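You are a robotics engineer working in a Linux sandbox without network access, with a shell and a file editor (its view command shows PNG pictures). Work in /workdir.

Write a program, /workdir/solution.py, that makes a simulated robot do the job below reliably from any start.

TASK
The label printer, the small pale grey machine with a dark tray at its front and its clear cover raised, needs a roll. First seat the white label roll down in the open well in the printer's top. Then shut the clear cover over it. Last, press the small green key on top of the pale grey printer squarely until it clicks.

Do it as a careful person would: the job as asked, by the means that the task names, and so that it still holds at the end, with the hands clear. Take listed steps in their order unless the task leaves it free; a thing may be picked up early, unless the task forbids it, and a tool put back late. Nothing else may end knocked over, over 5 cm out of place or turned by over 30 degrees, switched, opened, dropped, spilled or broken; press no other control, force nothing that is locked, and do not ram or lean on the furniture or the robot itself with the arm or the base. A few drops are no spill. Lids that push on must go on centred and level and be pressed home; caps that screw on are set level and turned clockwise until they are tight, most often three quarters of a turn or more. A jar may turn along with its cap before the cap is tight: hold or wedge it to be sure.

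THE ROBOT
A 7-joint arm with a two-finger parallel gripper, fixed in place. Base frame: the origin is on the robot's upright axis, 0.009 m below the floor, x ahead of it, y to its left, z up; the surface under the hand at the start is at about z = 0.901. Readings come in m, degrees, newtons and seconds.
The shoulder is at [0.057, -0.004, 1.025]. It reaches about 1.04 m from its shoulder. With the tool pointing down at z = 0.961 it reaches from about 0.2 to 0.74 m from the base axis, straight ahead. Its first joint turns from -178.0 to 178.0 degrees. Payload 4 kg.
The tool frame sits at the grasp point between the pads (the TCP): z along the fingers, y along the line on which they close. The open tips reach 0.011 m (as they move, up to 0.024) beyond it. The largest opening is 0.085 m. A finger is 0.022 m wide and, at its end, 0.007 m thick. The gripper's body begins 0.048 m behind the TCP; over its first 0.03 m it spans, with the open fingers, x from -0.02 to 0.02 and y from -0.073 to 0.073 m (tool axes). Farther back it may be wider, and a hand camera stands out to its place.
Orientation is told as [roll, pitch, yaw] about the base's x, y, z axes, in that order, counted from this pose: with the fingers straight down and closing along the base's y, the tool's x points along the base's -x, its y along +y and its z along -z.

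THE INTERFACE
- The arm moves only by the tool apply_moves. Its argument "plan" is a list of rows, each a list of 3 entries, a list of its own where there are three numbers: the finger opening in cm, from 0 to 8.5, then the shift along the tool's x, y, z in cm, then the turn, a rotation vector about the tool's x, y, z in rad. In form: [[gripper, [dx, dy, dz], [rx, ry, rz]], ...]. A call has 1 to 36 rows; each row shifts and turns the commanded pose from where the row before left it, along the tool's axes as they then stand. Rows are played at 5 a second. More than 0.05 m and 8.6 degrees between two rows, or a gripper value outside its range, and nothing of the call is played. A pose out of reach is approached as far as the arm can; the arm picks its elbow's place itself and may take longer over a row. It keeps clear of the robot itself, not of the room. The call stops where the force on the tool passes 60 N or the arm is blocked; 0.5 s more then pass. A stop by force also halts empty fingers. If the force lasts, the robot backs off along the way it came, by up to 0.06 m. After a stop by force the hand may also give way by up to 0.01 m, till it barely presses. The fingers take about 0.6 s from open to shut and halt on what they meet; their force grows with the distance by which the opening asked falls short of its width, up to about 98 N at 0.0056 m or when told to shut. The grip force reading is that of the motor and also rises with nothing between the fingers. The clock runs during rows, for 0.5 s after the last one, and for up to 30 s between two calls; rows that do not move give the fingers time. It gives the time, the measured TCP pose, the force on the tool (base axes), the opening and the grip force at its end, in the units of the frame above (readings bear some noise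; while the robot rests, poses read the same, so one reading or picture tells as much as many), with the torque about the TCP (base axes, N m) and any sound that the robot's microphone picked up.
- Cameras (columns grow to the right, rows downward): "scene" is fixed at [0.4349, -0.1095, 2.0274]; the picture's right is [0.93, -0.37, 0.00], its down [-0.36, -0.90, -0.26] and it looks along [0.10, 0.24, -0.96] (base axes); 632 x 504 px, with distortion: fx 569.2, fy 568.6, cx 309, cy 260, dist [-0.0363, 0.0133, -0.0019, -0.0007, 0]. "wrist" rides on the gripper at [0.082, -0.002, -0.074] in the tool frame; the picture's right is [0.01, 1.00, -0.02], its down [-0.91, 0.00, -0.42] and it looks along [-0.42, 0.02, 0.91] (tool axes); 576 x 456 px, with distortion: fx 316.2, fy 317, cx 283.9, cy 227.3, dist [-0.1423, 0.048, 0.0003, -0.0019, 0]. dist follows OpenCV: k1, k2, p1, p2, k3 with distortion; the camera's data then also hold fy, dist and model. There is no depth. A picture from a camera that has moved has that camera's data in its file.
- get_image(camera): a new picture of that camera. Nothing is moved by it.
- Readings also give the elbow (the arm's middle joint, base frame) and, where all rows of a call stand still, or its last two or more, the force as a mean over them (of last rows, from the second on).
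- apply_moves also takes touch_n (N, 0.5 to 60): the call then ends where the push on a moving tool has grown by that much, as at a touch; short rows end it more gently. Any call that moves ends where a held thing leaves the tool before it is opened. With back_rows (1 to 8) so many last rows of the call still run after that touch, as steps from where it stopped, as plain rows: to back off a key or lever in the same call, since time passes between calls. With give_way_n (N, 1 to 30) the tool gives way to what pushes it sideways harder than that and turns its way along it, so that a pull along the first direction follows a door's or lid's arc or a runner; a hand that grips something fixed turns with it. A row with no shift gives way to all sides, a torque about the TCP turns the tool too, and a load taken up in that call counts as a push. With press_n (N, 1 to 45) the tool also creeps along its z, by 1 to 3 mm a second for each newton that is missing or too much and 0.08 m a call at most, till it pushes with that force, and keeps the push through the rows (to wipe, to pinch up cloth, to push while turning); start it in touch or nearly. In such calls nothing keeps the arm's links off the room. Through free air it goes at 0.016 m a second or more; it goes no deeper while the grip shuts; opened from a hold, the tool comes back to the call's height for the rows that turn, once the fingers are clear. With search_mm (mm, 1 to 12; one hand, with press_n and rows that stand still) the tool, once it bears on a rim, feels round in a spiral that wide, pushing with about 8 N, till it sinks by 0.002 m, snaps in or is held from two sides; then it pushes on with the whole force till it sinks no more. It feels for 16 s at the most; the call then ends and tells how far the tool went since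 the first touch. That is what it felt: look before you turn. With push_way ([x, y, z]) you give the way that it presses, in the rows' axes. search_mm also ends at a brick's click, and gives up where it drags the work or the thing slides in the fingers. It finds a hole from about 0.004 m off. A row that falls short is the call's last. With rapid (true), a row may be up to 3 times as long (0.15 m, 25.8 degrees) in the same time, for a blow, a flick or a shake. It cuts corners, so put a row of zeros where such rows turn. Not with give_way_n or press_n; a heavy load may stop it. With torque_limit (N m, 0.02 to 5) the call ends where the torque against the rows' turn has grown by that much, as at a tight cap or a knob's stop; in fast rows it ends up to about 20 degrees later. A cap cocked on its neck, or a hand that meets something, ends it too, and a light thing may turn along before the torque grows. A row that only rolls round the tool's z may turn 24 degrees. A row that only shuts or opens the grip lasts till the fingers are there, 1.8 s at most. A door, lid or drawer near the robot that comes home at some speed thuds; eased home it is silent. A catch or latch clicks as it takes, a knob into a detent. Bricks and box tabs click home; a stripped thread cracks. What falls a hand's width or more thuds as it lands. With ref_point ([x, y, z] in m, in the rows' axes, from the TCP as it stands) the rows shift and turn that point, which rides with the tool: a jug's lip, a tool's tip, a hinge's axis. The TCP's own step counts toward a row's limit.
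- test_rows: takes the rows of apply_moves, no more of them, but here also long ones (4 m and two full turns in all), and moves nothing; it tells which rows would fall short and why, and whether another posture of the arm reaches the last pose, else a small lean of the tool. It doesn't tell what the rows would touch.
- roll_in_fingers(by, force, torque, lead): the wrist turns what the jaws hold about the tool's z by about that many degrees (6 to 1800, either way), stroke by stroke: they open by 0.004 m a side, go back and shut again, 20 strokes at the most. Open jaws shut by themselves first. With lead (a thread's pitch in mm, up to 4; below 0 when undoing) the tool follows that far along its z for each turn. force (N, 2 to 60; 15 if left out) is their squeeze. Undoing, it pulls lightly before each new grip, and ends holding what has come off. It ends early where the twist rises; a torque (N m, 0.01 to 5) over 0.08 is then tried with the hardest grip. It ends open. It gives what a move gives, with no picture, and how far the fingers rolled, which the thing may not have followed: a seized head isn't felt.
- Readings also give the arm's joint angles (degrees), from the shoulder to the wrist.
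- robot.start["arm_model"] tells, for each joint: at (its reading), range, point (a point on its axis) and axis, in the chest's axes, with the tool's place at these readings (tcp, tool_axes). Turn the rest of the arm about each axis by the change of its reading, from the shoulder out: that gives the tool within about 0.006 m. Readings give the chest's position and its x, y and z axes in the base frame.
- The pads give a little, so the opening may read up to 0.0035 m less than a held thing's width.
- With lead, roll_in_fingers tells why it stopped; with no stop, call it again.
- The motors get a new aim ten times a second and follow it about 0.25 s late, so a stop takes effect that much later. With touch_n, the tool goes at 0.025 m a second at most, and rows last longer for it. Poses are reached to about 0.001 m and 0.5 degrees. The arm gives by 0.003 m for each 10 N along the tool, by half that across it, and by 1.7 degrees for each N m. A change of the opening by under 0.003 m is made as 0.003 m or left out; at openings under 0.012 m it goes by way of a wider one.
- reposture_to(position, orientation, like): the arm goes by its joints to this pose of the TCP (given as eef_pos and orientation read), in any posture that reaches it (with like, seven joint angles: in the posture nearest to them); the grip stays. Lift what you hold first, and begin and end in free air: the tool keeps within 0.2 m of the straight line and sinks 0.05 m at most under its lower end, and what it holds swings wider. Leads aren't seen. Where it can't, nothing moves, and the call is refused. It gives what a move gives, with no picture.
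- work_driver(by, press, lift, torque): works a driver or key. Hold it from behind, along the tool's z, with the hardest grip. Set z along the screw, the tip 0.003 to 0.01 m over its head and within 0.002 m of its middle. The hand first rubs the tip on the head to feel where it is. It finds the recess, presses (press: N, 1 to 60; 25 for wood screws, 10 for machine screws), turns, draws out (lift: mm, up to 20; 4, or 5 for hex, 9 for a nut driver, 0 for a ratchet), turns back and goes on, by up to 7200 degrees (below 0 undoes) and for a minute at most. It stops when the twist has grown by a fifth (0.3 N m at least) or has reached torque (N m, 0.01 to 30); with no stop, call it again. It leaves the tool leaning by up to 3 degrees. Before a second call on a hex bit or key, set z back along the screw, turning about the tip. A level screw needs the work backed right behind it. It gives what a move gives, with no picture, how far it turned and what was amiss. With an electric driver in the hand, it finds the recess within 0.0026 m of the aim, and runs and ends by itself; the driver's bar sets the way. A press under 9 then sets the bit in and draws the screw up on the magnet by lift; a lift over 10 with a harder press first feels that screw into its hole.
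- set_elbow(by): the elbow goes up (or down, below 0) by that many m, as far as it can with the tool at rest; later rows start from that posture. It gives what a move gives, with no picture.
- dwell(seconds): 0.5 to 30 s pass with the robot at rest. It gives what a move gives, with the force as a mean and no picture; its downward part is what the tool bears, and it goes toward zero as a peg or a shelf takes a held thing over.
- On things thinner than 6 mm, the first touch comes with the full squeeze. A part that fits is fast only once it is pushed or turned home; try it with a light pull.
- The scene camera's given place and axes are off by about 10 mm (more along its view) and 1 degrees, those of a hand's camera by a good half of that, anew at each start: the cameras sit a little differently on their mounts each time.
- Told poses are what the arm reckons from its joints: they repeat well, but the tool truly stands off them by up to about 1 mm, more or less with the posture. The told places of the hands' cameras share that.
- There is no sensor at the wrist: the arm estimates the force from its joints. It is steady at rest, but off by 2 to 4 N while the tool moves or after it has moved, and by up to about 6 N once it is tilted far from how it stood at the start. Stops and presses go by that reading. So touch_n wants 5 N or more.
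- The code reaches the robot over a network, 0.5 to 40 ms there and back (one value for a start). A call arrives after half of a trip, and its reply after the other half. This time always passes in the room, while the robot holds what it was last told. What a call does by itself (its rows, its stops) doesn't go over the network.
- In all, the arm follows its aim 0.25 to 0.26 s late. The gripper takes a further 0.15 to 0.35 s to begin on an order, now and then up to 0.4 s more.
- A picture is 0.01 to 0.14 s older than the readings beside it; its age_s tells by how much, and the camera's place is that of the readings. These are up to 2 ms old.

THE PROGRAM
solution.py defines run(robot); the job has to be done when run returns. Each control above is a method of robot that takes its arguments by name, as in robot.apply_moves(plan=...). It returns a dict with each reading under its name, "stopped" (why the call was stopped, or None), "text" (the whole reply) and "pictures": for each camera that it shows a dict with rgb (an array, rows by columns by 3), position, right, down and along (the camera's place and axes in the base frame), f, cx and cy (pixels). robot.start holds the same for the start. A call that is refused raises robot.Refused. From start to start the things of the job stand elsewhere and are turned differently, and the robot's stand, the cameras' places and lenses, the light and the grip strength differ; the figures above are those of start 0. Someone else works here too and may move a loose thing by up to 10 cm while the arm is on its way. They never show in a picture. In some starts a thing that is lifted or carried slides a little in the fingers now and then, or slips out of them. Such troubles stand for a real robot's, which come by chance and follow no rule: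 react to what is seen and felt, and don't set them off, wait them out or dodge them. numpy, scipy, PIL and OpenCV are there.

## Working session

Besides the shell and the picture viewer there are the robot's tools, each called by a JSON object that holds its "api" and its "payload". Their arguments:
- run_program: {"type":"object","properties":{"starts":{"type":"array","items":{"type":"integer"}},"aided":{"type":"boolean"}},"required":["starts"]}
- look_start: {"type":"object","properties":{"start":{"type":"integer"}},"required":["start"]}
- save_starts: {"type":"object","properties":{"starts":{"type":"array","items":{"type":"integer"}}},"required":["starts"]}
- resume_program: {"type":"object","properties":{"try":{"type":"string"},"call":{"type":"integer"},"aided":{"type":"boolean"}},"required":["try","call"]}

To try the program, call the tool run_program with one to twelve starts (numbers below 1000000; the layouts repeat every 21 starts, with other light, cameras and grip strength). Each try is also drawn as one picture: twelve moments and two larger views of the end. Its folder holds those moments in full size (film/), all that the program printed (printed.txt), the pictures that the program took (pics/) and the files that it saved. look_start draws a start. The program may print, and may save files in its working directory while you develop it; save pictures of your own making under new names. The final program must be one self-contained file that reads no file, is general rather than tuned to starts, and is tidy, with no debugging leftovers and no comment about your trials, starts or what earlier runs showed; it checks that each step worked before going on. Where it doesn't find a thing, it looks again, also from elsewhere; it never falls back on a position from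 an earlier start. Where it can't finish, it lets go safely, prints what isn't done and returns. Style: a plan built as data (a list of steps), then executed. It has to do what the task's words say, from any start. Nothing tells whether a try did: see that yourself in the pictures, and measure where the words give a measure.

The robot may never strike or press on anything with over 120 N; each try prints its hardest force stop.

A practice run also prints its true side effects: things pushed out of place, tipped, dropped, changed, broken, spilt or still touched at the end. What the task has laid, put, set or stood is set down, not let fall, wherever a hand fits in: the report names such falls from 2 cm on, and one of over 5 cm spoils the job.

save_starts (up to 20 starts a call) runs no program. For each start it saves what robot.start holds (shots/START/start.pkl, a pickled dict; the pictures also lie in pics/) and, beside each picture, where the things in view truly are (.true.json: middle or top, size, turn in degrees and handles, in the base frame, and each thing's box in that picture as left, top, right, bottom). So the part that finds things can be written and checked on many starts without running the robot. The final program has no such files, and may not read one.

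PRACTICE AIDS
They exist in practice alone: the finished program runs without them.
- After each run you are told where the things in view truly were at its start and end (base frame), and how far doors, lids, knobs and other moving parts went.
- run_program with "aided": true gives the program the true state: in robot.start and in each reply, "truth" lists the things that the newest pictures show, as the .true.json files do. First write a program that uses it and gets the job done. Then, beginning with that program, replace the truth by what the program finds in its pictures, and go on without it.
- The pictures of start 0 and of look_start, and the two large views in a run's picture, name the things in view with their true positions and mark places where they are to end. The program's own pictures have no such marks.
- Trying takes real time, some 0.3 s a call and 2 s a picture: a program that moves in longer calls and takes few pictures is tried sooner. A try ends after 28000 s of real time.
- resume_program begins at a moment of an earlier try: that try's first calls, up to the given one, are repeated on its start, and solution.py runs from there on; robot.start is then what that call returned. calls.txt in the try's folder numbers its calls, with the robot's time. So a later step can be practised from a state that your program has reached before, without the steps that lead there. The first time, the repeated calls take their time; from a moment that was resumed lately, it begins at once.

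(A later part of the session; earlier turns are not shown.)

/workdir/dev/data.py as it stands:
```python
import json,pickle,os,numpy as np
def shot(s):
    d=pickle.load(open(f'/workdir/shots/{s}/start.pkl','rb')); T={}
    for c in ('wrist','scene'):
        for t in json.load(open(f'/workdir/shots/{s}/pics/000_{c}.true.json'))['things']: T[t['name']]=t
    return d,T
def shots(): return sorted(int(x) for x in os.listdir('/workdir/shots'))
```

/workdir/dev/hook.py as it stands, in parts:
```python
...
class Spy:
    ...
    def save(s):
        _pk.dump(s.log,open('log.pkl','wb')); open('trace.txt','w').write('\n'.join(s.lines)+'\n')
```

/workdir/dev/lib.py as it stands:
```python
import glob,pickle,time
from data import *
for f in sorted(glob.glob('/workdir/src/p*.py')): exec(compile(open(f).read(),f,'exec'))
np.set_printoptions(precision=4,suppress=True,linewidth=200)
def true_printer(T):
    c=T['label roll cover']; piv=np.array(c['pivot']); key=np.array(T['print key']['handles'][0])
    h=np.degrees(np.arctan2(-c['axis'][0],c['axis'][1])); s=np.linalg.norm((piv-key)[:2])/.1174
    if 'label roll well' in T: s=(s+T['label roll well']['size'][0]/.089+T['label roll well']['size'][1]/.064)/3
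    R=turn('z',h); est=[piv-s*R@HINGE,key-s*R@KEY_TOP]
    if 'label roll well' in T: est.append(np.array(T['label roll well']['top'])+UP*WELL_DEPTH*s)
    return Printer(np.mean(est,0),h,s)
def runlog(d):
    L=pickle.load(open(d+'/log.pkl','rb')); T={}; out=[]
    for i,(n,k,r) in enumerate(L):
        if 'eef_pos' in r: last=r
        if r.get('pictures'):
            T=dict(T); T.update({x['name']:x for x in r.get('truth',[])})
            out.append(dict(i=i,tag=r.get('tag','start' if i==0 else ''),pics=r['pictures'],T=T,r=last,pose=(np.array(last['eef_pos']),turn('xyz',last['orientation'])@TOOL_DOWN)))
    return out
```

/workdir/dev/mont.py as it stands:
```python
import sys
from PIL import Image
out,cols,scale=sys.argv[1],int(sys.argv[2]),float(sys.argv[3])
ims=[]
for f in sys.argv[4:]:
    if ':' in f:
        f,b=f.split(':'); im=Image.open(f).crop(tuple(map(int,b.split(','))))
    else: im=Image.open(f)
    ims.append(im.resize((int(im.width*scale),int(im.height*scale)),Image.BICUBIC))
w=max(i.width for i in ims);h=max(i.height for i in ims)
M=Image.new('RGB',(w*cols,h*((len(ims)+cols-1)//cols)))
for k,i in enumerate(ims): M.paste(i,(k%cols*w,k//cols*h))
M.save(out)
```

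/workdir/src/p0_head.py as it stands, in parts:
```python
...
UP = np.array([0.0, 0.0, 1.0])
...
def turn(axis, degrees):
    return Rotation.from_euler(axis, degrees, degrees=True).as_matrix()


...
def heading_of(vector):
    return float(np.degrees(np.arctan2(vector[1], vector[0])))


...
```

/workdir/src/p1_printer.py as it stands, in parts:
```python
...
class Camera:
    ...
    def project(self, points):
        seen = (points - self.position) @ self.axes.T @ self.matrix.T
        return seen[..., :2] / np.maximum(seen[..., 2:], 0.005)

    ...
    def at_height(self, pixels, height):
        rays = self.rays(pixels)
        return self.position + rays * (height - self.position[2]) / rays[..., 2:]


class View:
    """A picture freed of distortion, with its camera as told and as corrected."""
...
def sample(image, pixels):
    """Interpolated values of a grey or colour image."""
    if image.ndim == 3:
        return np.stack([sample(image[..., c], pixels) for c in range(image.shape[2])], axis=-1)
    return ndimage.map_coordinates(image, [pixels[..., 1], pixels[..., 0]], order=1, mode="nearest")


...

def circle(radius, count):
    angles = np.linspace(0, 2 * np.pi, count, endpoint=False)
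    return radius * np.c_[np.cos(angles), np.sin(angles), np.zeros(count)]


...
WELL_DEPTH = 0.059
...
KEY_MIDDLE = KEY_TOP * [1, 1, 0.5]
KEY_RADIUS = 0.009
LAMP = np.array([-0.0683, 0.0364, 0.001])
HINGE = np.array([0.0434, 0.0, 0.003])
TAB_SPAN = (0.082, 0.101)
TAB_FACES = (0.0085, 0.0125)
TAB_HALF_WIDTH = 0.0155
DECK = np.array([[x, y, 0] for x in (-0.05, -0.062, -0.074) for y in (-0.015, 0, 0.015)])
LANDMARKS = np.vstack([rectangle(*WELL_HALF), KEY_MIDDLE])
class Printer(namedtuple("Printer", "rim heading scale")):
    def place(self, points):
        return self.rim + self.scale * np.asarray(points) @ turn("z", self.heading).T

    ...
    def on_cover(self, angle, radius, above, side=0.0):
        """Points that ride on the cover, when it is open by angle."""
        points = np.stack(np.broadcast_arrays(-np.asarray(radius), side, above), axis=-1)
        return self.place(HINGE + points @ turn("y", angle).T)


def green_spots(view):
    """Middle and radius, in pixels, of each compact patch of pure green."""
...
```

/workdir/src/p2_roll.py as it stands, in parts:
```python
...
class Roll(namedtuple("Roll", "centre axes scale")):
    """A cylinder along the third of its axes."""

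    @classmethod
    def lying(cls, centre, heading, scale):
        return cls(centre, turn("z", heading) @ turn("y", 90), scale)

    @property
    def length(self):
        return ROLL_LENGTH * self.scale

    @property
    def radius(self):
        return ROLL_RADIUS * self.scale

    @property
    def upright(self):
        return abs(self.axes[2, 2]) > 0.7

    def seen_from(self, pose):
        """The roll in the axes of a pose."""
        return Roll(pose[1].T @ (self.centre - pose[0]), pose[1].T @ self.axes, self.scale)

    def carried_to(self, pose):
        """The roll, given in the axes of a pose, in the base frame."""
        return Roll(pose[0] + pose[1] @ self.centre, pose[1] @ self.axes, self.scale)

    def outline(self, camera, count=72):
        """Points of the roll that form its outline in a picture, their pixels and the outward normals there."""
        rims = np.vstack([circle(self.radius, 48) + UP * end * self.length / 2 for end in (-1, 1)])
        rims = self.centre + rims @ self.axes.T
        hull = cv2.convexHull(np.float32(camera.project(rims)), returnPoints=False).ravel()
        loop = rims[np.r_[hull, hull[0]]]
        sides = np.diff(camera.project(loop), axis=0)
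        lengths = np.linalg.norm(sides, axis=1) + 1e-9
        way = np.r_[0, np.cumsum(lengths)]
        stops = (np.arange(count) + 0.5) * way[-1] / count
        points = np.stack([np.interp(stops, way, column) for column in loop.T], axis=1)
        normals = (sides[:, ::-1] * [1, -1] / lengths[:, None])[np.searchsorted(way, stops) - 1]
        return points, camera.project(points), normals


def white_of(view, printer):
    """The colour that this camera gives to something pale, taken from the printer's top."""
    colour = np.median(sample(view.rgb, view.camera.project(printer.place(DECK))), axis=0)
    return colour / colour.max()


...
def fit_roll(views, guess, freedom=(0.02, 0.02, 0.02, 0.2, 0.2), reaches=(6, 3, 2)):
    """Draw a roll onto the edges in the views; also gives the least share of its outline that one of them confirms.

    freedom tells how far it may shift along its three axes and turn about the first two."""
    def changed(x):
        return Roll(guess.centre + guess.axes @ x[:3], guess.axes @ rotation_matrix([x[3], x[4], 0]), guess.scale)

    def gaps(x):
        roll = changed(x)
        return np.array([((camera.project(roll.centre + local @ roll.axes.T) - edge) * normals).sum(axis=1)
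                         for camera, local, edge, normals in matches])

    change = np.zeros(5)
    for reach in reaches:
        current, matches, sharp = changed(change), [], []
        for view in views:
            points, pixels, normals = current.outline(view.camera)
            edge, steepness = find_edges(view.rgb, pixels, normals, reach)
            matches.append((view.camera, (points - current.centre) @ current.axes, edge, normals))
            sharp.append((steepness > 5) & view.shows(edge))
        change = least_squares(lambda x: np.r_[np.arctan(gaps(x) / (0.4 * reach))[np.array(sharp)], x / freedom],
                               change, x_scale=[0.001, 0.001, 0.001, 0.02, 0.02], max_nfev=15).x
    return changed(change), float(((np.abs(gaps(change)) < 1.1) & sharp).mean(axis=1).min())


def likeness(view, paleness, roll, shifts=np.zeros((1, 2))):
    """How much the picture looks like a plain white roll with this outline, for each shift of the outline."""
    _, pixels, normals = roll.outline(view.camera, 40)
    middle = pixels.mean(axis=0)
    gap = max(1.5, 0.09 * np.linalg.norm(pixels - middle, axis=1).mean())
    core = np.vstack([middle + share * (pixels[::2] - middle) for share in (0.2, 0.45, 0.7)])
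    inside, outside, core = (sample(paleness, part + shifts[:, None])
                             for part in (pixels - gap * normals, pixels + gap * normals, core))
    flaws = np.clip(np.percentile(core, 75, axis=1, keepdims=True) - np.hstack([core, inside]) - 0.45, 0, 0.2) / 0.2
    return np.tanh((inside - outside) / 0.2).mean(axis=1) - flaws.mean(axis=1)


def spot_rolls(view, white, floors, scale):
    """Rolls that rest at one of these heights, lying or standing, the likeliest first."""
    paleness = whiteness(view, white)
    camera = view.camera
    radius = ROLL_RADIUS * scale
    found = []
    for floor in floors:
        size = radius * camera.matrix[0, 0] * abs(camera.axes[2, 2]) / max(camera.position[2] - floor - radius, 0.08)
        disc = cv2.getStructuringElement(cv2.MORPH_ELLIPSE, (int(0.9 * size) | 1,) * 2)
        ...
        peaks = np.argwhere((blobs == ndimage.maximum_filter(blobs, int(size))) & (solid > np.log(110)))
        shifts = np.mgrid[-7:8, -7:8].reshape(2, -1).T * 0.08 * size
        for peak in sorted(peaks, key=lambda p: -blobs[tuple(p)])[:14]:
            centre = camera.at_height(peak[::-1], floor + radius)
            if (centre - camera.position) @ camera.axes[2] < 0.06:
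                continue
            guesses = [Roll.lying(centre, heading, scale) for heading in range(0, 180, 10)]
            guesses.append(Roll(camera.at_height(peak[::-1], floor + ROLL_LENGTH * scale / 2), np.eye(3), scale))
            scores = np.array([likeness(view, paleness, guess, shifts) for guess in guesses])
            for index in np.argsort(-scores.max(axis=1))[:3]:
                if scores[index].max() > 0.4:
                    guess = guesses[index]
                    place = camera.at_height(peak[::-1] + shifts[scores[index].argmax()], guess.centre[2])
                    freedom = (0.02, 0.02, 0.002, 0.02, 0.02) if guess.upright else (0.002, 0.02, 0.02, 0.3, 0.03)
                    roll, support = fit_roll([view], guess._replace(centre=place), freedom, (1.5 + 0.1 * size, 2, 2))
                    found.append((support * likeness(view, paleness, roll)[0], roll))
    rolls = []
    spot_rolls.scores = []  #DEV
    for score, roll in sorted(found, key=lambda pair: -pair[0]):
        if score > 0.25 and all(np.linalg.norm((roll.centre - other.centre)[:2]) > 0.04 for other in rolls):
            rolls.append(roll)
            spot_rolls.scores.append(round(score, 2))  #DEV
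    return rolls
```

View /workdir/pics/m1.png

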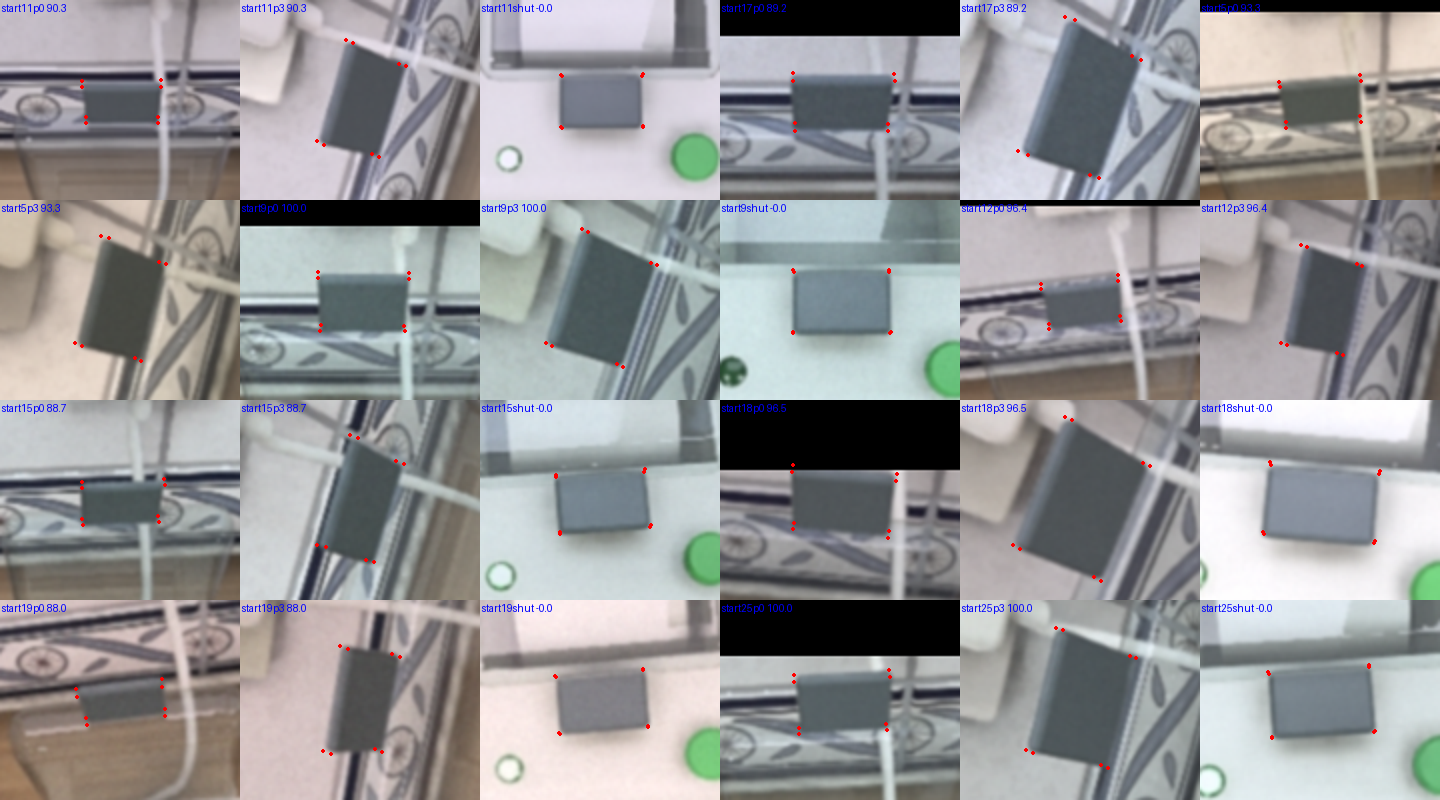

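```bash
cd /workdir && python3 - <<'E'
p=open('src/p1_printer.py').read()
p=p.replace('''def circle(radius, count):''','''def silhouette(corners, camera, count):
    """Points of a convex body that form its outline in a picture, their pixels and the outward normals there."""
    hull = cv2.convexHull(np.float32(camera.project(corners)), returnPoints=False).ravel()
    loop = corners[np.r_[hull, hull[0]]]
    sides = np.diff(camera.project(loop), axis=0)
    lengths = np.linalg.norm(sides, axis=1) + 1e-9
    way = np.r_[0, np.cumsum(lengths)]
    stops = (np.arange(count) + 0.5) * way[-1] / count
    points = np.stack([np.interp(stops, way, column) for column in loop.T], axis=1)
    normals = (sides[:, ::-1] * [1, -1] / lengths[:, None])[np.searchsorted(way, stops) - 1]
    return points, camera.project(points), normals


def likeness(image, camera, corners, shifts=np.zeros((1, 2))):
    """How much a convex body stands out of an image as an even, light patch, for each shift of its outline."""
    _, pixels, normals = silhouette(corners, camera, 40)
    middle = pixels.mean(axis=0)
    gap = max(1.5, 0.09 * np.linalg.norm(pixels - middle, axis=1).mean())
    core = np.vstack([middle + share * (pixels[::2] - middle) for share in (0.2, 0.45, 0.7)])
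    inside, outside, core = (sample(image, part + shifts[:, None])
                             for part in (pixels - gap * normals, pixels + gap * normals, core))
    flaws = np.clip(np.percentile(core, 75, axis=1, keepdims=True) - np.hstack([core, inside]) - 0.45, 0, 0.2) / 0.2
    return np.tanh((inside - outside) / 0.2).mean(axis=1) - flaws.mean(axis=1)


def circle(radius, count):''')
p=p.replace('''TAB_SPAN = (0.082, 0.101)
TAB_FACES = (0.0085, 0.0125)
TAB_HALF_WIDTH = 0.0155
''','''TAB_SPAN, TAB_FACES, TAB_SIDES = (0.081, 0.1006), (0.0085, 0.012), (-0.0152, 0.0152)
''')
p+='''
def track_printer(view, printer):
    """A known printer as it stands now, going by its key and its lamp, or None."""
    headings = printer.heading + np.arange(-60, 60, 0.2)
    turns = printer.scale * turn("z", headings[:, None]).transpose(0, 2, 1)
    paleness = np.log(view.rgb.min(axis=2) + 20)
    best, best_score = None, 0.1
    for pixel, radius in green_spots(view):
        key = view.camera.at_height(pixel, printer.place(KEY_MIDDLE)[2])
        size = radius * (key - view.camera.position) @ view.camera.axes[2] / view.camera.matrix[0, 0]
        lamp, deck = (sample(paleness, view.camera.project(key + (LAMP - KEY_MIDDLE + circle(ring, 24)) @ turns))
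                      for ring in (0.0036, 0.0075))
        level = np.percentile(deck, 15, axis=1)
        scores = ndimage.gaussian_filter1d((level - lamp.mean(axis=1)) * (level > np.log(120)), 2)
        if 0.8 < size / (KEY_RADIUS * printer.scale) < 1.5 and scores.max() > best_score:
            index, best_score = scores.argmax(), scores.max()
            best = Printer(key - KEY_MIDDLE @ turns[index], headings[index], printer.scale)
    track_printer.score = best_score  #DEV
    return best


def cover_angle(view, printer):
    """How far the cover is open, going by the dark tab at its edge, or None."""
    tab = np.reshape(np.meshgrid(TAB_SPAN, TAB_FACES, TAB_SIDES), (3, -1))
    darkness = -np.log(view.grey + 20)
    angles = np.arange(-4.0, 110.0)
    scores = [likeness(darkness, view.camera, printer.on_cover(angle, *tab))[0] for angle in angles]
    scores = ndimage.gaussian_filter1d(scores, 1.0, mode="nearest")
    cover_angle.scores = scores  #DEV
    return float(angles[scores.argmax()]) if scores.max() > 0.45 else None

'''
open('src/p1_printer.py','w').write(p)
p=open('src/p2_roll.py').read()
a=p.index('    def outline(self'); b=p.index('def white_of')
p=p[:a]+'''    @property
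    def rims(self):
        ends = np.vstack([circle(self.radius, 48) + UP * end * self.length / 2 for end in (-1, 1)])
        return self.centre + ends @ self.axes.T


'''+p[b:]
a=p.index('def likeness'); b=p.index('def spot_rolls')
p=p[:a]+p[b:]
p=p.replace('current.outline(view.camera)','silhouette(current.rims, view.camera, 72)').replace('likeness(view, paleness, guess, shifts)','likeness(paleness, camera, guess.rims, shifts)').replace('likeness(view, paleness, roll)','likeness(paleness, camera, roll.rims)')
open('src/p2_roll.py','w').write(p)
E
cat > dev/t12.py <<'E'
from lib import *
for d in sorted(glob.glob('runs/00[67]*')):
    f,m=pickle.load(open(d+'/cal.pkl','rb')); f=Printer(*f); o=[]
    for e in runlog(d):
        if e['tag'] in('p2','h2','h3','seated','shut'):
            P=true_printer(e['T']); v=View(e['pics']['wrist'],m); t=track_printer(v,f)
            s=e['tag']+': '
            s+='None' if t is None else '%.1f %.1f %.1f° (%.2f)'%(*(turn('z',-P.heading)@(t.rim-P.rim)*1e3)[:2],t.heading-P.heading,track_printer.score)
            if e['tag']!='h3':
                a=cover_angle(v,t or f); now=e['T']['label roll cover']['now']; sc=cover_angle.scores
                s+=' c%s/%s(%.2f,%.2f)'%(a,now,sc.max(),sc[np.abs(np.arange(-4,110)-now)>25].max())
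            o.append(s)
    print(d[14:],' | '.join(o))
E
python3 dev/t12.py; d=runs/007_start6/pics; python3 dev/mont.py pics/m1.png 3 .8 $d/032_wrist.png $d/029_wrist.png $d/037_wrist.png
```

```text
11 p2: -0.5 0.1 -0.1° (0.87) c91.0/90.3(0.60,0.23) | h2: None cNone/90.3(0.25,0.25) | h3: -0.3 1.0 -0.3° (0.92) | seated: -0.4 1.1 -0.1° (0.87) c91.0/90.3(0.57,0.37) | shut: -0.1 0.5 -0.5° (0.13) c-2.0/-0.0(0.86,0.38)
17 p2: 0.4 0.6 -0.0° (0.99) cNone/89.2(0.23,0.23) | h2: None c89.0/89.2(0.56,0.28) | h3: None | seated: -0.4 1.0 0.3° (1.00) cNone/89.2(0.39,0.39) | shut: -0.5 1.9 0.9° (0.23) c-2.0/-0.0(0.75,0.35)
5 p2: -0.9 -0.2 0.5° (0.93) cNone/93.3(0.24,0.24) | h2: None cNone/93.3(0.43,0.26) | h3: 0.5 -0.6 -0.1° (0.57) | seated: -1.2 -0.6 -0.1° (0.93) cNone/93.3(0.40,0.40) | shut: -1.7 0.2 0.5° (0.13) c-1.0/-0.0(0.69,0.34)
9 p2: -0.1 -0.5 -0.2° (0.93) cNone/100.0(0.30,0.28) | h2: -0.2 -0.8 -0.4° (0.90) cNone/100.0(0.25,0.25) | h3: -0.9 -0.9 -0.2° (0.92) | seated: -0.5 -0.7 -0.2° (0.93) cNone/100.0(0.30,0.25) | shut: -0.5 -0.5 -0.2° (0.90) c-1.0/-0.0(0.85,0.28)
12 p2: 0.6 -0.3 -0.3° (0.86) cNone/96.4(0.34,0.34) | h2: None c97.0/96.4(0.53,0.24) | h3: -0.7 -1.1 -0.5° (0.93) | seated: 0.3 -0.7 -0.1° (0.87) cNone/96.5(0.36,0.36) | shut: -0.1 0.3 0.3° (0.14) c-1.0/-0.0(0.72,0.36)
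15 p2: -0.3 -0.3 0.2° (0.95) c90.0/88.7(0.50,0.26) | h2: None cNone/88.7(0.30,0.25) | h3: None | seated: -0.2 -0.3 0.2° (0.91) c89.0/88.7(0.53,0.30) | shut: -0.7 0.3 0.8° (0.15) c-2.0/-0.0(0.68,0.29)
18 p2: 0.2 -0.3 -0.2° (0.97) cNone/96.5(0.25,0.25) | h2: None cNone/96.5(0.24,0.24) | h3: None | seated: 0.6 -1.3 -0.2° (0.98) cNone/96.6(0.41,0.41) | shut: -0.5 0.3 0.6° (0.16) c-1.0/-0.0(0.78,0.37)
19 p2: -0.0 0.5 0.1° (0.81) c89.0/88.0(0.55,0.26) | h2: None cNone/88.0(0.30,0.22) | h3: 0.6 -0.1 -0.3° (0.85) | seated: 0.5 0.3 0.1° (0.79) c89.0/88.0(0.54,0.41) | shut: 0.7 -0.4 -0.3° (0.13) c-3.0/-0.0(0.82,0.24)
25 p2: -1.1 -0.6 -0.1° (0.94) cNone/100.0(0.26,0.26) | h2: None cNone/100.0(0.25,0.25) | h3: -0.3 2.2 2.1° (0.47) | seated: -0.8 -0.6 -0.1° (0.94) cNone/100.0(0.31,0.31) | shut: -1.0 -0.0 0.5° (0.16) c-1.0/-0.0(0.83,0.45)
3 p2: 1.5 1.2 0.2° (0.83) c90.0/90.3(0.81,0.22) | h2: None c90.0/90.3(0.69,0.25) | h3: -0.3 -0.4 -0.2° (0.86) | seated: 1.3 0.7 0.1° (0.83) c90.0/90.4(0.77,0.43) | shut: 1.2 0.2 0.3° (0.11) c-2.0/-0.0(0.59,0.42)
31 p2: -1.0 -0.1 -0.2° (0.88) c90.0/90.5(0.60,0.27) | h2: None cNone/90.5(0.43,0.24) | h3: -1.1 -0.5 -0.6° (0.91) | seated: -0.5 -0.1 -0.4° (0.86) c91.0/90.5(0.59,0.31) | shut: -0.8 0.3 0.0° (0.14) c-1.0/-0.0(0.84,0.36)
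6 p2: -2.0 -1.0 -0.1° (0.82) c89.0/89.8(0.73,0.26) | h2: None c89.0/89.8(0.63,0.23) | h3: 0.2 -1.4 -0.7° (0.88) | seated: -1.5 -0.2 0.1° (0.82) c89.0/89.8(0.72,0.36) | shut: -2.3 -0.1 0.3° (0.14) c1.0/2.7(0.56,0.37)
```

View /workdir/pics/m1.png

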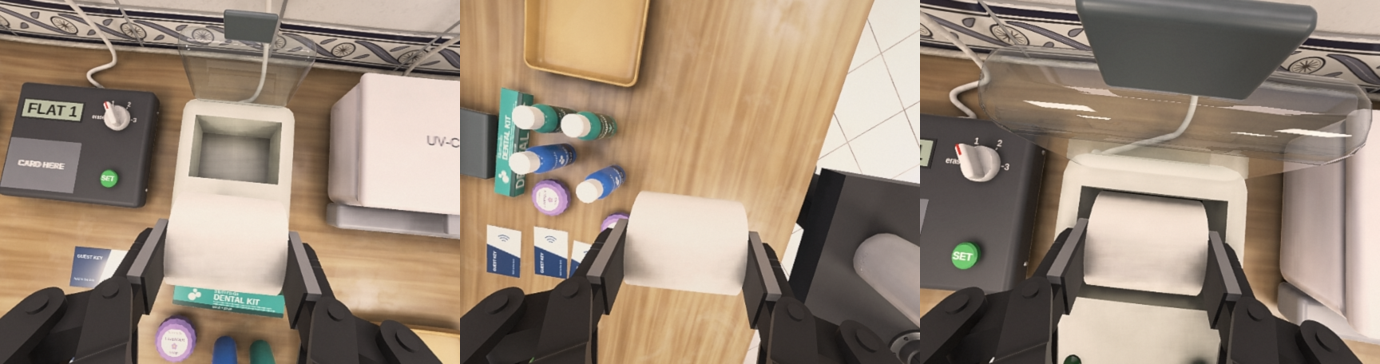

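```bash
cd /workdir && python3 - <<'E'
p=open('src/p1_printer.py').read()
a=p.index('def track_printer')
p=p[:a]+'''def track_printer(view, printer):
    """A known printer as it stands now, going by its key and the rim of its lamp, or None."""
    headings = printer.heading + np.arange(-60, 60, 0.2)
    turns = printer.scale * turn("z", headings[:, None]).transpose(0, 2, 1)
    rings = [(LAMP - KEY_MIDDLE + circle(radius, 24)) @ turns for radius in (*np.linspace(0.0025, 0.0055, 7), 0.008)]
    paleness = np.log(view.rgb.min(axis=2) + 20)
    best, best_score = None, 0.15
    for pixel, radius in green_spots(view):
        key = view.camera.at_height(pixel, printer.place(KEY_MIDDLE)[2])
        size = radius * (key - view.camera.position) @ view.camera.axes[2] / view.camera.matrix[0, 0]
        *lamp, deck = sample(paleness, view.camera.project(key + rings))
        level = np.percentile(deck, 15, axis=1)
        scores = (level - np.percentile(np.min(lamp, axis=0), 65, axis=1)) * (level > np.log(120))
        scores = ndimage.gaussian_filter1d(np.maximum(scores, 0), 3)
        if 0.8 < size / (KEY_RADIUS * printer.scale) < 1.5 and scores.max() > best_score:
            index, best_score = scores.argmax(), scores.max()
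            best = Printer(key - KEY_MIDDLE @ turns[index], headings[index], printer.scale)
    track_printer.score = best_score  #DEV
    return best


def cover_angle(view, printer):
    """How far the cover is open, going by the plain dark tab at its edge, or None."""
    tab = np.reshape(np.meshgrid(TAB_SPAN, TAB_FACES, TAB_SIDES), (3, -1))
    image = np.log(view.rgb + 20)
    deck = np.median(sample(image, view.camera.project(printer.place(DECK))).mean(axis=1))
    shifts = np.mgrid[-2:3, -2:3].reshape(2, -1).T[:, None]
    angles, scores = np.arange(-2.0, 110.0), []
    for angle in angles:
        _, pixels, normals = silhouette(printer.on_cover(angle, *tab), view.camera, 40)
        middle = pixels.mean(axis=0)
        core = np.vstack([middle + share * (pixels[::2] - middle) for share in (0.3, 0.6)])
        inside, outside, core = (sample(image, part + shifts)
                                 for part in (pixels - 1.5 * normals, pixels + 1.5 * normals, core))
        border = np.tanh(np.abs(outside - inside).max(axis=2) / 0.2).mean(axis=1)
        dark = core.mean(axis=(1, 2)) < deck - 0.25
        scores.append(np.max((border - 3 * core.std(axis=1).mean(axis=1)) * dark))
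    scores = ndimage.gaussian_filter1d(scores, 0.7, mode="nearest")
    cover_angle.scores = scores  #DEV
    return float(angles[scores.argmax()]) if scores.max() > 0.45 else None


'''
open('src/p1_printer.py','w').write(p)
E
cat > dev/t12.py <<'E'
from lib import *
for d in sorted(glob.glob('runs/00[67]*')):
    f,m=pickle.load(open(d+'/cal.pkl','rb')); f=Printer(*f); o=[]
    for e in runlog(d):
        if e['tag'] in('p0','p1','h2','shut','end'):
            P=true_printer(e['T']); v=View(e['pics']['wrist'],m); t=track_printer(v,f)
            s=e['tag']+':'
            if e['tag'] in('shut','end'): s+='None' if t is None else '%.1f %.1f %.1f° (%.2f)'%(*(turn('z',-P.heading)@(t.rim-P.rim)*1e3)[:2],t.heading-P.heading,track_printer.score)
            a=cover_angle(v,t or f); now=e['T']['label roll cover']['now']; sc=cover_angle.scores
            s+=' %s/%s(%.2f,%.2f)'%(a,now,sc.max(),sc[np.abs(np.arange(-2,110)-now)>25].max())
            o.append(s)
    print(d[14:],' | '.join(o))
print()
for d in sorted(glob.glob('runs/00[67]*')):
    f,m=pickle.load(open(d+'/cal.pkl','rb')); f=Printer(*f); o=[]; held=None
    for e in runlog(d):
        if e['tag'] in('r3','h0','h1','h2','h3','seated'):
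            v=View(e['pics']['wrist'],m); r=e['T']['label roll']
            if e['tag']=='r3': g=Roll.lying(np.array(r['centre']),r['yaw'],f.scale); R,s=fit_roll([v],g,(.002,.02,.02,.2,.02))
            elif e['tag']=='seated':
                g=Roll.lying(f.place([0,0,ROLL_RADIUS-WELL_DEPTH]),f.heading+90,f.scale)
                R,s=max((fit_roll([v],g._replace(centre=g.centre+g.axes[:,2]*k),(.01,.004,.01,.1,.05)) for k in (-.008,0,.008)),key=lambda x:x[1])
            elif held is None: continue
            else: R,s=fit_roll([v],held.carried_to(e['pose']),(.01,.01,.001,.01,.01),(14,6,3,2))
            held=R.seen_from(e['pose'])
            o.append('%s %s %.2f'%(e['tag'],np.round(turn('z',-heading_of(e['pose'][1][:,0]))@(R.centre-r['centre'])*1e3,1),s))
    print(d[14:],' | '.join(o))
E
python3 dev/t12.py
```

```text
11 p0: 88.0/90.3(0.85,0.53) | p1: 89.0/90.3(0.86,0.32) | h2: 90.0/90.3(0.60,0.28) | shut:-0.3 0.8 -0.3° (0.23) 0.0/-0.0(0.85,0.46) | end:-0.9 1.9 0.5° (0.16) -1.0/-0.0(0.77,0.50)
17 p0: 88.0/89.2(0.78,0.34) | p1: 88.0/89.2(0.86,0.43) | h2: 89.0/89.2(0.48,0.24) | shut:-0.3 1.7 0.7° (0.44) 0.0/-0.0(0.80,0.30) | end:-0.2 1.2 0.7° (0.29) 1.0/-0.0(0.77,0.35)
5 p0: 92.0/93.3(0.89,0.52) | p1: 93.0/93.3(0.93,0.41) | h2: None/93.3(0.42,0.30) | shut:-1.7 0.2 0.5° (0.27) -2.0/-0.0(0.74,0.41) | end:-1.4 -0.0 0.3° (0.18) -1.0/-0.0(0.72,0.48)
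9 p0: 99.0/100.0(0.88,0.42) | p1: 98.0/100.0(0.90,0.38) | h2: None/100.0(0.27,0.27) | shut:-0.5 -0.5 -0.2° (0.94) 1.0/-0.0(0.84,0.23) | end:-0.5 0.0 -0.2° (0.83) 1.0/-0.0(0.84,0.38)
12 p0: 95.0/96.4(0.77,0.51) | p1: 96.0/96.4(0.83,0.41) | h2: None/96.4(0.44,0.26) | shut:0.0 0.1 0.1° (0.24) -1.0/-0.0(0.78,0.47) | end:-0.0 0.6 0.3° (0.18) -2.0/-0.0(0.73,0.51)
15 p0: 88.0/88.7(0.78,0.34) | p1: 88.0/88.7(0.91,0.39) | h2: 88.0/88.7(0.56,0.30) | shut:-0.5 0.1 0.6° (0.30) -1.0/-0.0(0.75,0.28) | end:-0.7 0.1 0.6° (0.25) -1.0/-0.0(0.74,0.33)
18 p0: 94.0/96.5(0.67,0.46) | p1: 94.0/96.5(0.78,0.39) | h2: None/96.5(0.19,0.19) | shut:-0.1 -0.4 0.0° (0.29) 0.0/-0.0(0.82,0.37) | end:1.1 0.3 0.2° (0.24) 1.0/-0.0(0.80,0.44)
19 p0: 88.0/88.0(0.61,0.34) | p1: 87.0/88.0(0.61,0.25) | h2: None/88.0(0.32,0.32) | shut:0.7 -0.4 -0.3° (0.21) -2.0/-0.0(0.80,0.39) | end:0.2 0.5 0.1° (0.17) -1.0/-0.0(0.81,0.32)
25 p0: 99.0/100.0(0.82,0.33) | p1: 99.0/100.0(0.85,0.29) | h2: None/100.0(0.25,0.24) | shut:-0.6 -0.8 -0.1° (0.35) 1.0/-0.0(0.81,0.43) | end:-0.6 0.4 0.3° (0.27) 1.0/-0.0(0.83,0.45)
3 p0: 89.0/90.3(0.79,0.40) | p1: 89.0/90.3(0.85,0.50) | h2: 89.0/90.3(0.76,0.30) | shut:1.5 -0.3 -0.1° (0.21) 1.0/-0.0(0.76,0.49) | end:None 1.0/-0.0(0.73,0.57)
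31 p0: 89.0/90.5(0.64,0.36) | p1: 89.0/90.5(0.77,0.28) | h2: 91.0/90.5(0.49,0.29) | shut:-0.7 0.1 -0.2° (0.26) 1.0/-0.0(0.84,0.47) | end:-0.5 1.2 0.0° (0.21) 1.0/-0.0(0.85,0.39)
6 p0: 89.0/89.8(0.77,0.48) | p1: 89.0/89.8(0.86,0.33) | h2: 89.0/89.8(0.70,0.30) | shut:-2.3 -0.1 0.3° (0.25) 2.0/2.7(0.78,0.43) | end:None 3.0/2.7(0.81,0.48)

11 r3 [ 0.2  0.1 -0.1] 0.90 | h0 [ 0.2 -0.5 -0.2] 0.92 | h1 [-0.7  0.2  0.3] 0.97 | h2 [-0.9  0.4 -0.7] 0.83 | h3 [-0.4  0.7 -0.4] 0.81 | seated [-1.2  1.4  1.3] 0.65
17 r3 [ 0.6  0.  -0.2] 0.85 | h0 [ 0.6 -0.3 -0.3] 0.74 | h1 [0.6 0.  0.1] 0.69 | h2 [ 0.8  0.2 -0.9] 0.57 | h3 [ 0.6  0.6 -1. ] 0.69 | seated [ 0.   0.6 -0.4] 0.65
5 r3 [ 0.2 -0.2  1.7] 1.00 | h0 [ 1.  -0.8  1.6] 0.99 | h1 [ 0.6 -0.8  1.1] 0.99 | h2 [ 0.5 -0.9  1.2] 0.89 | h3 [-0.1 -0.8  1. ] 0.90 | seated [-1.2 -0.4  4. ] 0.64
9 r3 [-0.3 -0.8  0. ] 0.33 | h0 [-0.4 -0.7 -0.1] 0.25 | h1 [  1.2  -9.3 142.4] 0.08 | h2 [356.  -37.1 119.7] 0.08 | h3 [425.2 -37.7 103.3] 0.07 | seated [502.2 -69.3  36.3] 0.67
12 r3 [-0.5  0.   0.6] 0.99 | h0 [ 0.  -0.6  0.3] 1.00 | h1 [-0.1 -0.7  0. ] 0.99 | h2 [-0.2 -1.   0.5] 0.67 | h3 [ 0.4 -0.5  0.4] 0.99 | seated [ 0.  -0.2  1.6] 0.64
15 r3 [ 0.2 -0.9  0.8] 0.93 | h0 [ 0.3 -0.2  0.6] 0.90 | h1 [-0.4 -0.6  0.6] 0.92 | h2 [0.4 0.  2.1] 0.64 | h3 [ 0.3  0.6 -0.1] 0.90 | seated [ 0.3 -0.2  2.5] 0.65
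18 r3 [-0.4 -0.6 -0.5] 0.88 | h0 [-0.7 -0.2 -0.8] 0.83 | h1 [-0.2 -0.4 -1.8] 0.83 | h2 [-0.  -0.1 -2.3] 0.64 | h3 [-0.2 -0.1 -2.2] 0.74 | seated [ 0.2 -0.6 -1.3] 0.65
19 r3 [ 1.1 -0.8  0.8] 0.99 | h0 [ 1.1 -0.4  0.9] 0.94 | h1 [0.3 0.3 0.1] 0.89 | h2 [ 0.2 -0.7  0.8] 0.82 | h3 [0.5 0.2 0.1] 0.86 | seated [ 5.7  0.7 -2.1] 0.76
25 r3 [-0.  -0.9  0.7] 0.97 | h0 [-0.2 -0.1 -0.4] 0.90 | h1 [ 0.  -0.3  0.1] 0.93 | h2 [ 3.3 -1.2  8.8] 0.57 | h3 [-0.5 -0.5  0.5] 0.88 | seated [ 15.1  10.6 -35.3] 0.68
3 r3 [-1.7  1.2 -1.8] 0.33 | r3 [-1.4  0.4 -1.7] 0.94 | h0 [-0.7  0.  -1.9] 0.89 | h1 [-1.1  0.4 -1.3] 0.75 | h2 [-0.7 -0.  -1.6] 0.81 | h3 [-0.3  0.6 -1.6] 0.75 | seated [ 16.9  16.1 -30.6] 0.72
31 r3 [-1.4  0.8 -1.8] 0.99 | h0 [-0.8  0.7 -2.1] 0.99 | h1 [-0.3  0.6 -1.4] 0.97 | h2 [-0.9  0.  -2.7] 0.81 | h3 [-0.5  0.1 -2.6] 0.89 | seated [ 11.9 -16.1 -33.7] 0.69
6 r3 [ 1.5 -0.2  1.4] 0.93 | h0 [ 1.4 -0.4  1.7] 0.85 | h1 [1.5 0.2 1.6] 0.93 | h2 [ 0.3 -0.5  1.8] 0.71 | h3 [-0.2 -0.9  1.1] 0.81 | seated [-1.6  0.3  4. ] 0.65
```

```bash
cd /workdir && cat > dev/t13.py <<'E'
from lib import *
from PIL import Image, ImageDraw
tiles=[]
for d in sorted(glob.glob('runs/00[67]*')):
    f,m=pickle.load(open(d+'/cal.pkl','rb')); f=Printer(*f)
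    for e in runlog(d):
        if e['tag'] in('h4','seated','end'):
            P=true_printer(e['T']); r=e['T']['label roll']; print(d[14:],e['tag'],turn('z',-P.heading)@(r['centre']-P.rim)/P.scale,r['tilt'],end=' | ')
        if e['tag']=='seated':
            v=View(e['pics']['wrist'],m); c=v.camera.project(f.rim).astype(int)
            im=Image.fromarray(np.uint8(v.rgb)).crop((c[0]-90,c[1]-70,c[0]+90,c[1]+70)).resize((360,280),Image.BICUBIC); ImageDraw.Draw(im).text((2,2),d[14:],fill='blue'); tiles.append(im)
    print()
Mo=Image.new('RGB',(360*4,280*3))
for k,t in enumerate(tiles): Mo.paste(t,(k%4*360,k//4*280))
Mo.save('pics/m1.png')
E
python3 dev/t13.py
```

```text
11 h4 [-0.0001 -0.0001 -0.0197] 18 | 11 seated [-0.0031  0.0009 -0.0307] 26 | 11 end [-0.0041  0.0009 -0.0317] 30 | 
17 h4 [ 0.0008 -0.0004 -0.0218] 18 | 17 seated [-0.0038 -0.0005 -0.0304] 26 | 17 end [-0.0038 -0.0005 -0.0304] 26 | 
5 h4 [-0.0001  0.0005 -0.0172] 18 | 5 seated [-0.0041  0.0001 -0.0316] 30 | 5 end [-0.0041  0.0001 -0.0316] 30 | 
9 h4 [-0.4832  0.0591 -0.0748] 167 | 9 seated [-0.4808  0.0591 -0.0736] 167 | 9 end [-0.4808  0.0591 -0.0736] 167 | 
12 h4 [-0.0011 -0.001  -0.0157] 20 | 12 seated [-0.0034 -0.0001 -0.0313] 30 | 12 end [-0.0027  0.0007 -0.0302] 30 | 
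15 h4 [-0.0009 -0.0001 -0.0146] 18 | 15 seated [-0.0042 -0.0011 -0.0307] 25 | 15 end [-0.0042 -0.0011 -0.0307] 30 | 
18 h4 [-0.0016  0.0009 -0.0171] 18 | 18 seated [-0.0036  0.0014 -0.0301] 24 | 18 end [-0.0017  0.0016 -0.0301] 21 | 
19 h4 [-0.0011 -0.0008 -0.0146] 18 | 19 seated [-0.0033 -0.0007 -0.0309] 23 | 19 end [-0.0033 -0.0007 -0.0309] 23 | 
25 h4 [-0.0001 -0.0002 -0.0236] 24 | 25 seated [-0.0031 -0.0006 -0.0305] 30 | 25 end [-0.0011 -0.0003 -0.0295] 28 | 
3 h4 [ 0.      0.0005 -0.015 ] 144 | 3 seated [ 0.0021  0.0011 -0.0315] 150 | 3 end [ 0.0019  0.0009 -0.0304] 150 | 
31 h4 [ 0.0004  0.0001 -0.0164] 18 | 31 seated [-0.0039 -0.0003 -0.0314] 30 | 31 end [-0.001   0.0003 -0.0304] 25 | 
6 h4 [ 0.0016  0.0016 -0.0123] 18 | 6 seated [-0.0039 -0.0002 -0.0313] 30 | 6 end [-0.0035 -0.0002 -0.0313] 30 | 
```

View /workdir/pics/m1.png

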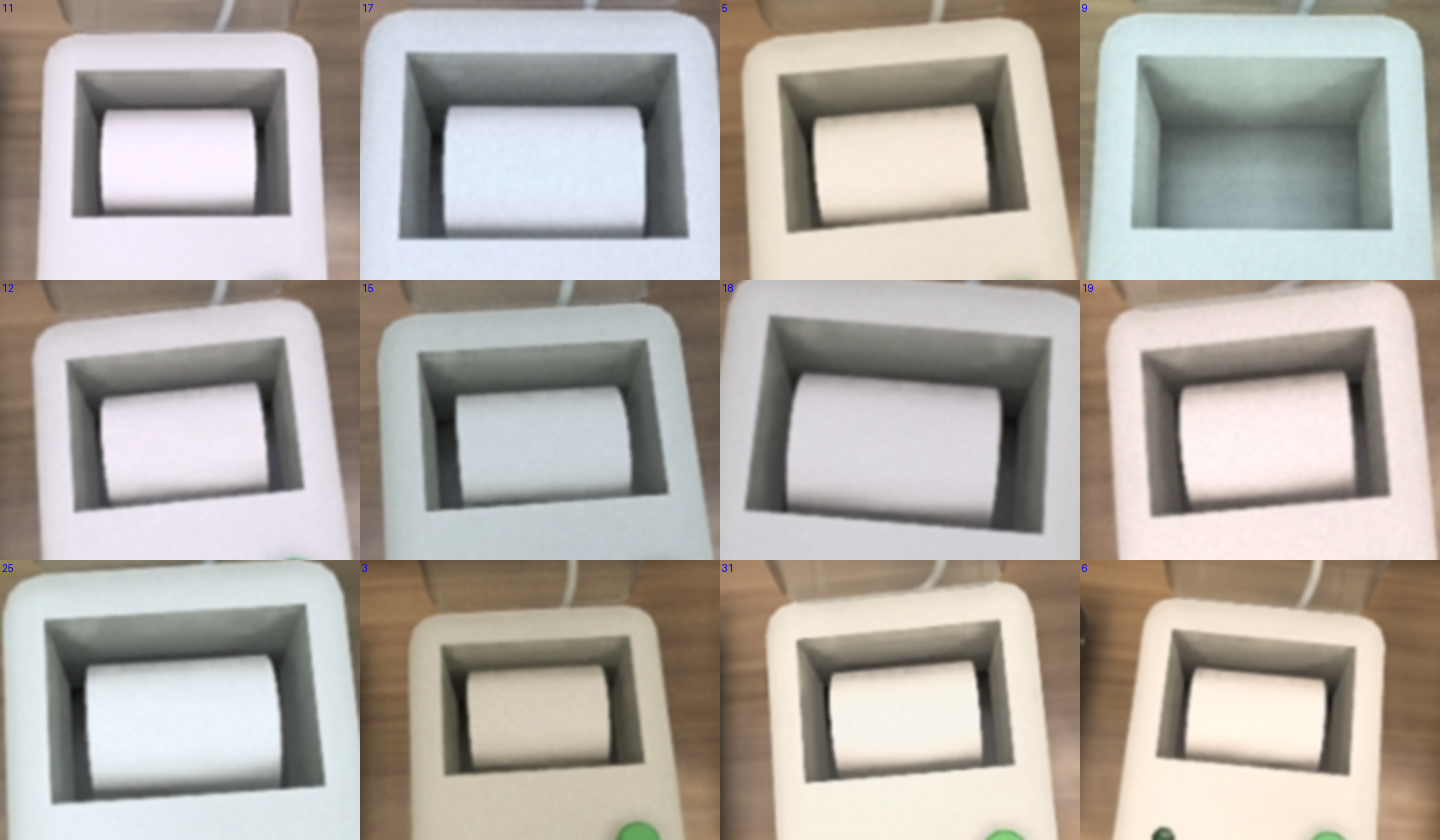

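```bash
cd /workdir && python3 - <<'E'
import sys; sys.path.insert(0,'dev')
from lib import *
names={}
for s in shots()[:20]:
    d,T=shot(s); P=true_printer(T); p=np.array(d['eef_pos']); sh=np.array([.057,-.004,0]); r=np.array(T['label roll']['centre'])
    q=turn('z',-P.heading)@(r-P.rim)/P.scale
    print(s,'z0-table %.3f'%(p[2]-P.table),'r0 %.2f'%np.linalg.norm((p-sh)[:2]),'b0 %.0f'%heading_of(p-sh),'bp %.0f'%heading_of(P.rim-sh),'h %.0f'%P.heading,'roll r %.2f b %.0f'%(np.linalg.norm((r-sh)[:2]),heading_of(r-sh)),q.round(2),'s %.3f'%P.scale)
    for k,v in T.items():
        if 'foot_top_z' in v: names[k]=(round((v['foot_top_z'][1]-P.table)/P.scale,3),v['size'])
print(names)
E
```

```text
0 z0-table 0.307 r0 0.41 b0 -41 bp 9 h 5 roll r 0.32 b 14 [-0.44  0.   -0.08] s 1.000
1 z0-table 0.291 r0 0.40 b0 9 bp -4 h -2 roll r 0.32 b -6 [-0.42 -0.   -0.08] s 0.924
2 z0-table 0.294 r0 0.41 b0 -29 bp 4 h 2 roll r 0.31 b 6 [-0.45  0.   -0.08] s 0.934
3 z0-table 0.352 r0 0.34 b0 -53 bp -57 h -51 roll r 0.35 b -64 [-0.48  0.   -0.07] s 0.907
4 z0-table 0.309 r0 0.32 b0 5 bp -6 h -7 roll r 0.28 b -9 [-0.42 -0.02 -0.07] s 1.014
5 z0-table 0.388 r0 0.33 b0 -35 bp 4 h 5 roll r 0.38 b -2 [-0.42 -0.03 -0.07] s 0.902
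6 z0-table 0.371 r0 0.41 b0 -43 bp -8 h -4 roll r 0.36 b -15 [-0.44 -0.02 -0.07] s 0.895
7 z0-table 0.308 r0 0.41 b0 -40 bp -2 h 1 roll r 0.32 b -7 [-0.43 -0.   -0.07] s 1.011
8 z0-table 0.306 r0 0.40 b0 27 bp -7 h -5 roll r 0.25 b -4 [-0.47  0.02 -0.08] s 0.999
9 z0-table 0.312 r0 0.36 b0 -80 bp -91 h -83 roll r 0.33 b -99 [-0.42  0.02 -0.07] s 1.031
10 z0-table 0.386 r0 0.34 b0 52 bp 4 h 4 roll r 0.35 b 9 [-0.43  0.03 -0.07] s 0.934
11 z0-table 0.307 r0 0.42 b0 47 bp 3 h -1 roll r 0.23 b 18 [-0.48  0.03 -0.07] s 1.003
12 z0-table 0.396 r0 0.32 b0 -15 bp -10 h -5 roll r 0.34 b -15 [-0.4  -0.01 -0.07] s 0.896
13 z0-table 0.369 r0 0.32 b0 -16 bp -5 h -5 roll r 0.30 b -10 [-0.42 -0.02 -0.07] s 0.936
14 z0-table 0.291 r0 0.37 b0 -10 bp -2 h -4 roll r 0.38 b 4 [-0.4   0.02 -0.07] s 0.922
15 z0-table 0.332 r0 0.33 b0 29 bp -2 h 1 roll r 0.28 b -2 [-0.44  0.02 -0.07] s 0.933
16 z0-table 0.380 r0 0.32 b0 -24 bp -0 h 1 roll r 0.32 b 0 [-0.45  0.01 -0.07] s 0.922
17 z0-table 0.315 r0 0.32 b0 -17 bp 5 h 7 roll r 0.31 b 3 [-0.43  0.01 -0.07] s 1.045
18 z0-table 0.347 r0 0.32 b0 -6 bp -4 h -6 roll r 0.34 b 3 [-0.4   0.03 -0.08] s 1.001
19 z0-table 0.292 r0 0.41 b0 -32 bp 1 h 2 roll r 0.32 b 3 [-0.44  0.01 -0.08] s 0.922
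{'label roll': (np.float64(0.055), [0.059, 0.052, 0.052]), 'air conditioner remote': (np.float64(0.019), [0.144, 0.042, 0.017]), 'guest tray': (np.float64(0.022), [0.204, 0.13, 0.02]), 'guest shampoo bottle': (np.float64(0.085), [0.029, 0.029, 0.078]), 'flat one key': (np.float64(0.004), [0.066, 0.025, 0.004]), 'guest shower gel bottle': (np.float64(0.085), [0.029, 0.029, 0.078]), 'wrapped lavender soap': (np.float64(0.017), [0.054, 0.052, 0.017]), 'door key card': (np.float64(0.002), [0.089, 0.056, 0.001]), 'dental kit box': (np.float64(0.022), [0.16, 0.032, 0.021]), 'rechargeable cell': (np.float64(0.053), [0.014, 0.014, 0.049]), 'label printer': (np.float64(0.104), [0.114, 0.196, 0.095])}
```

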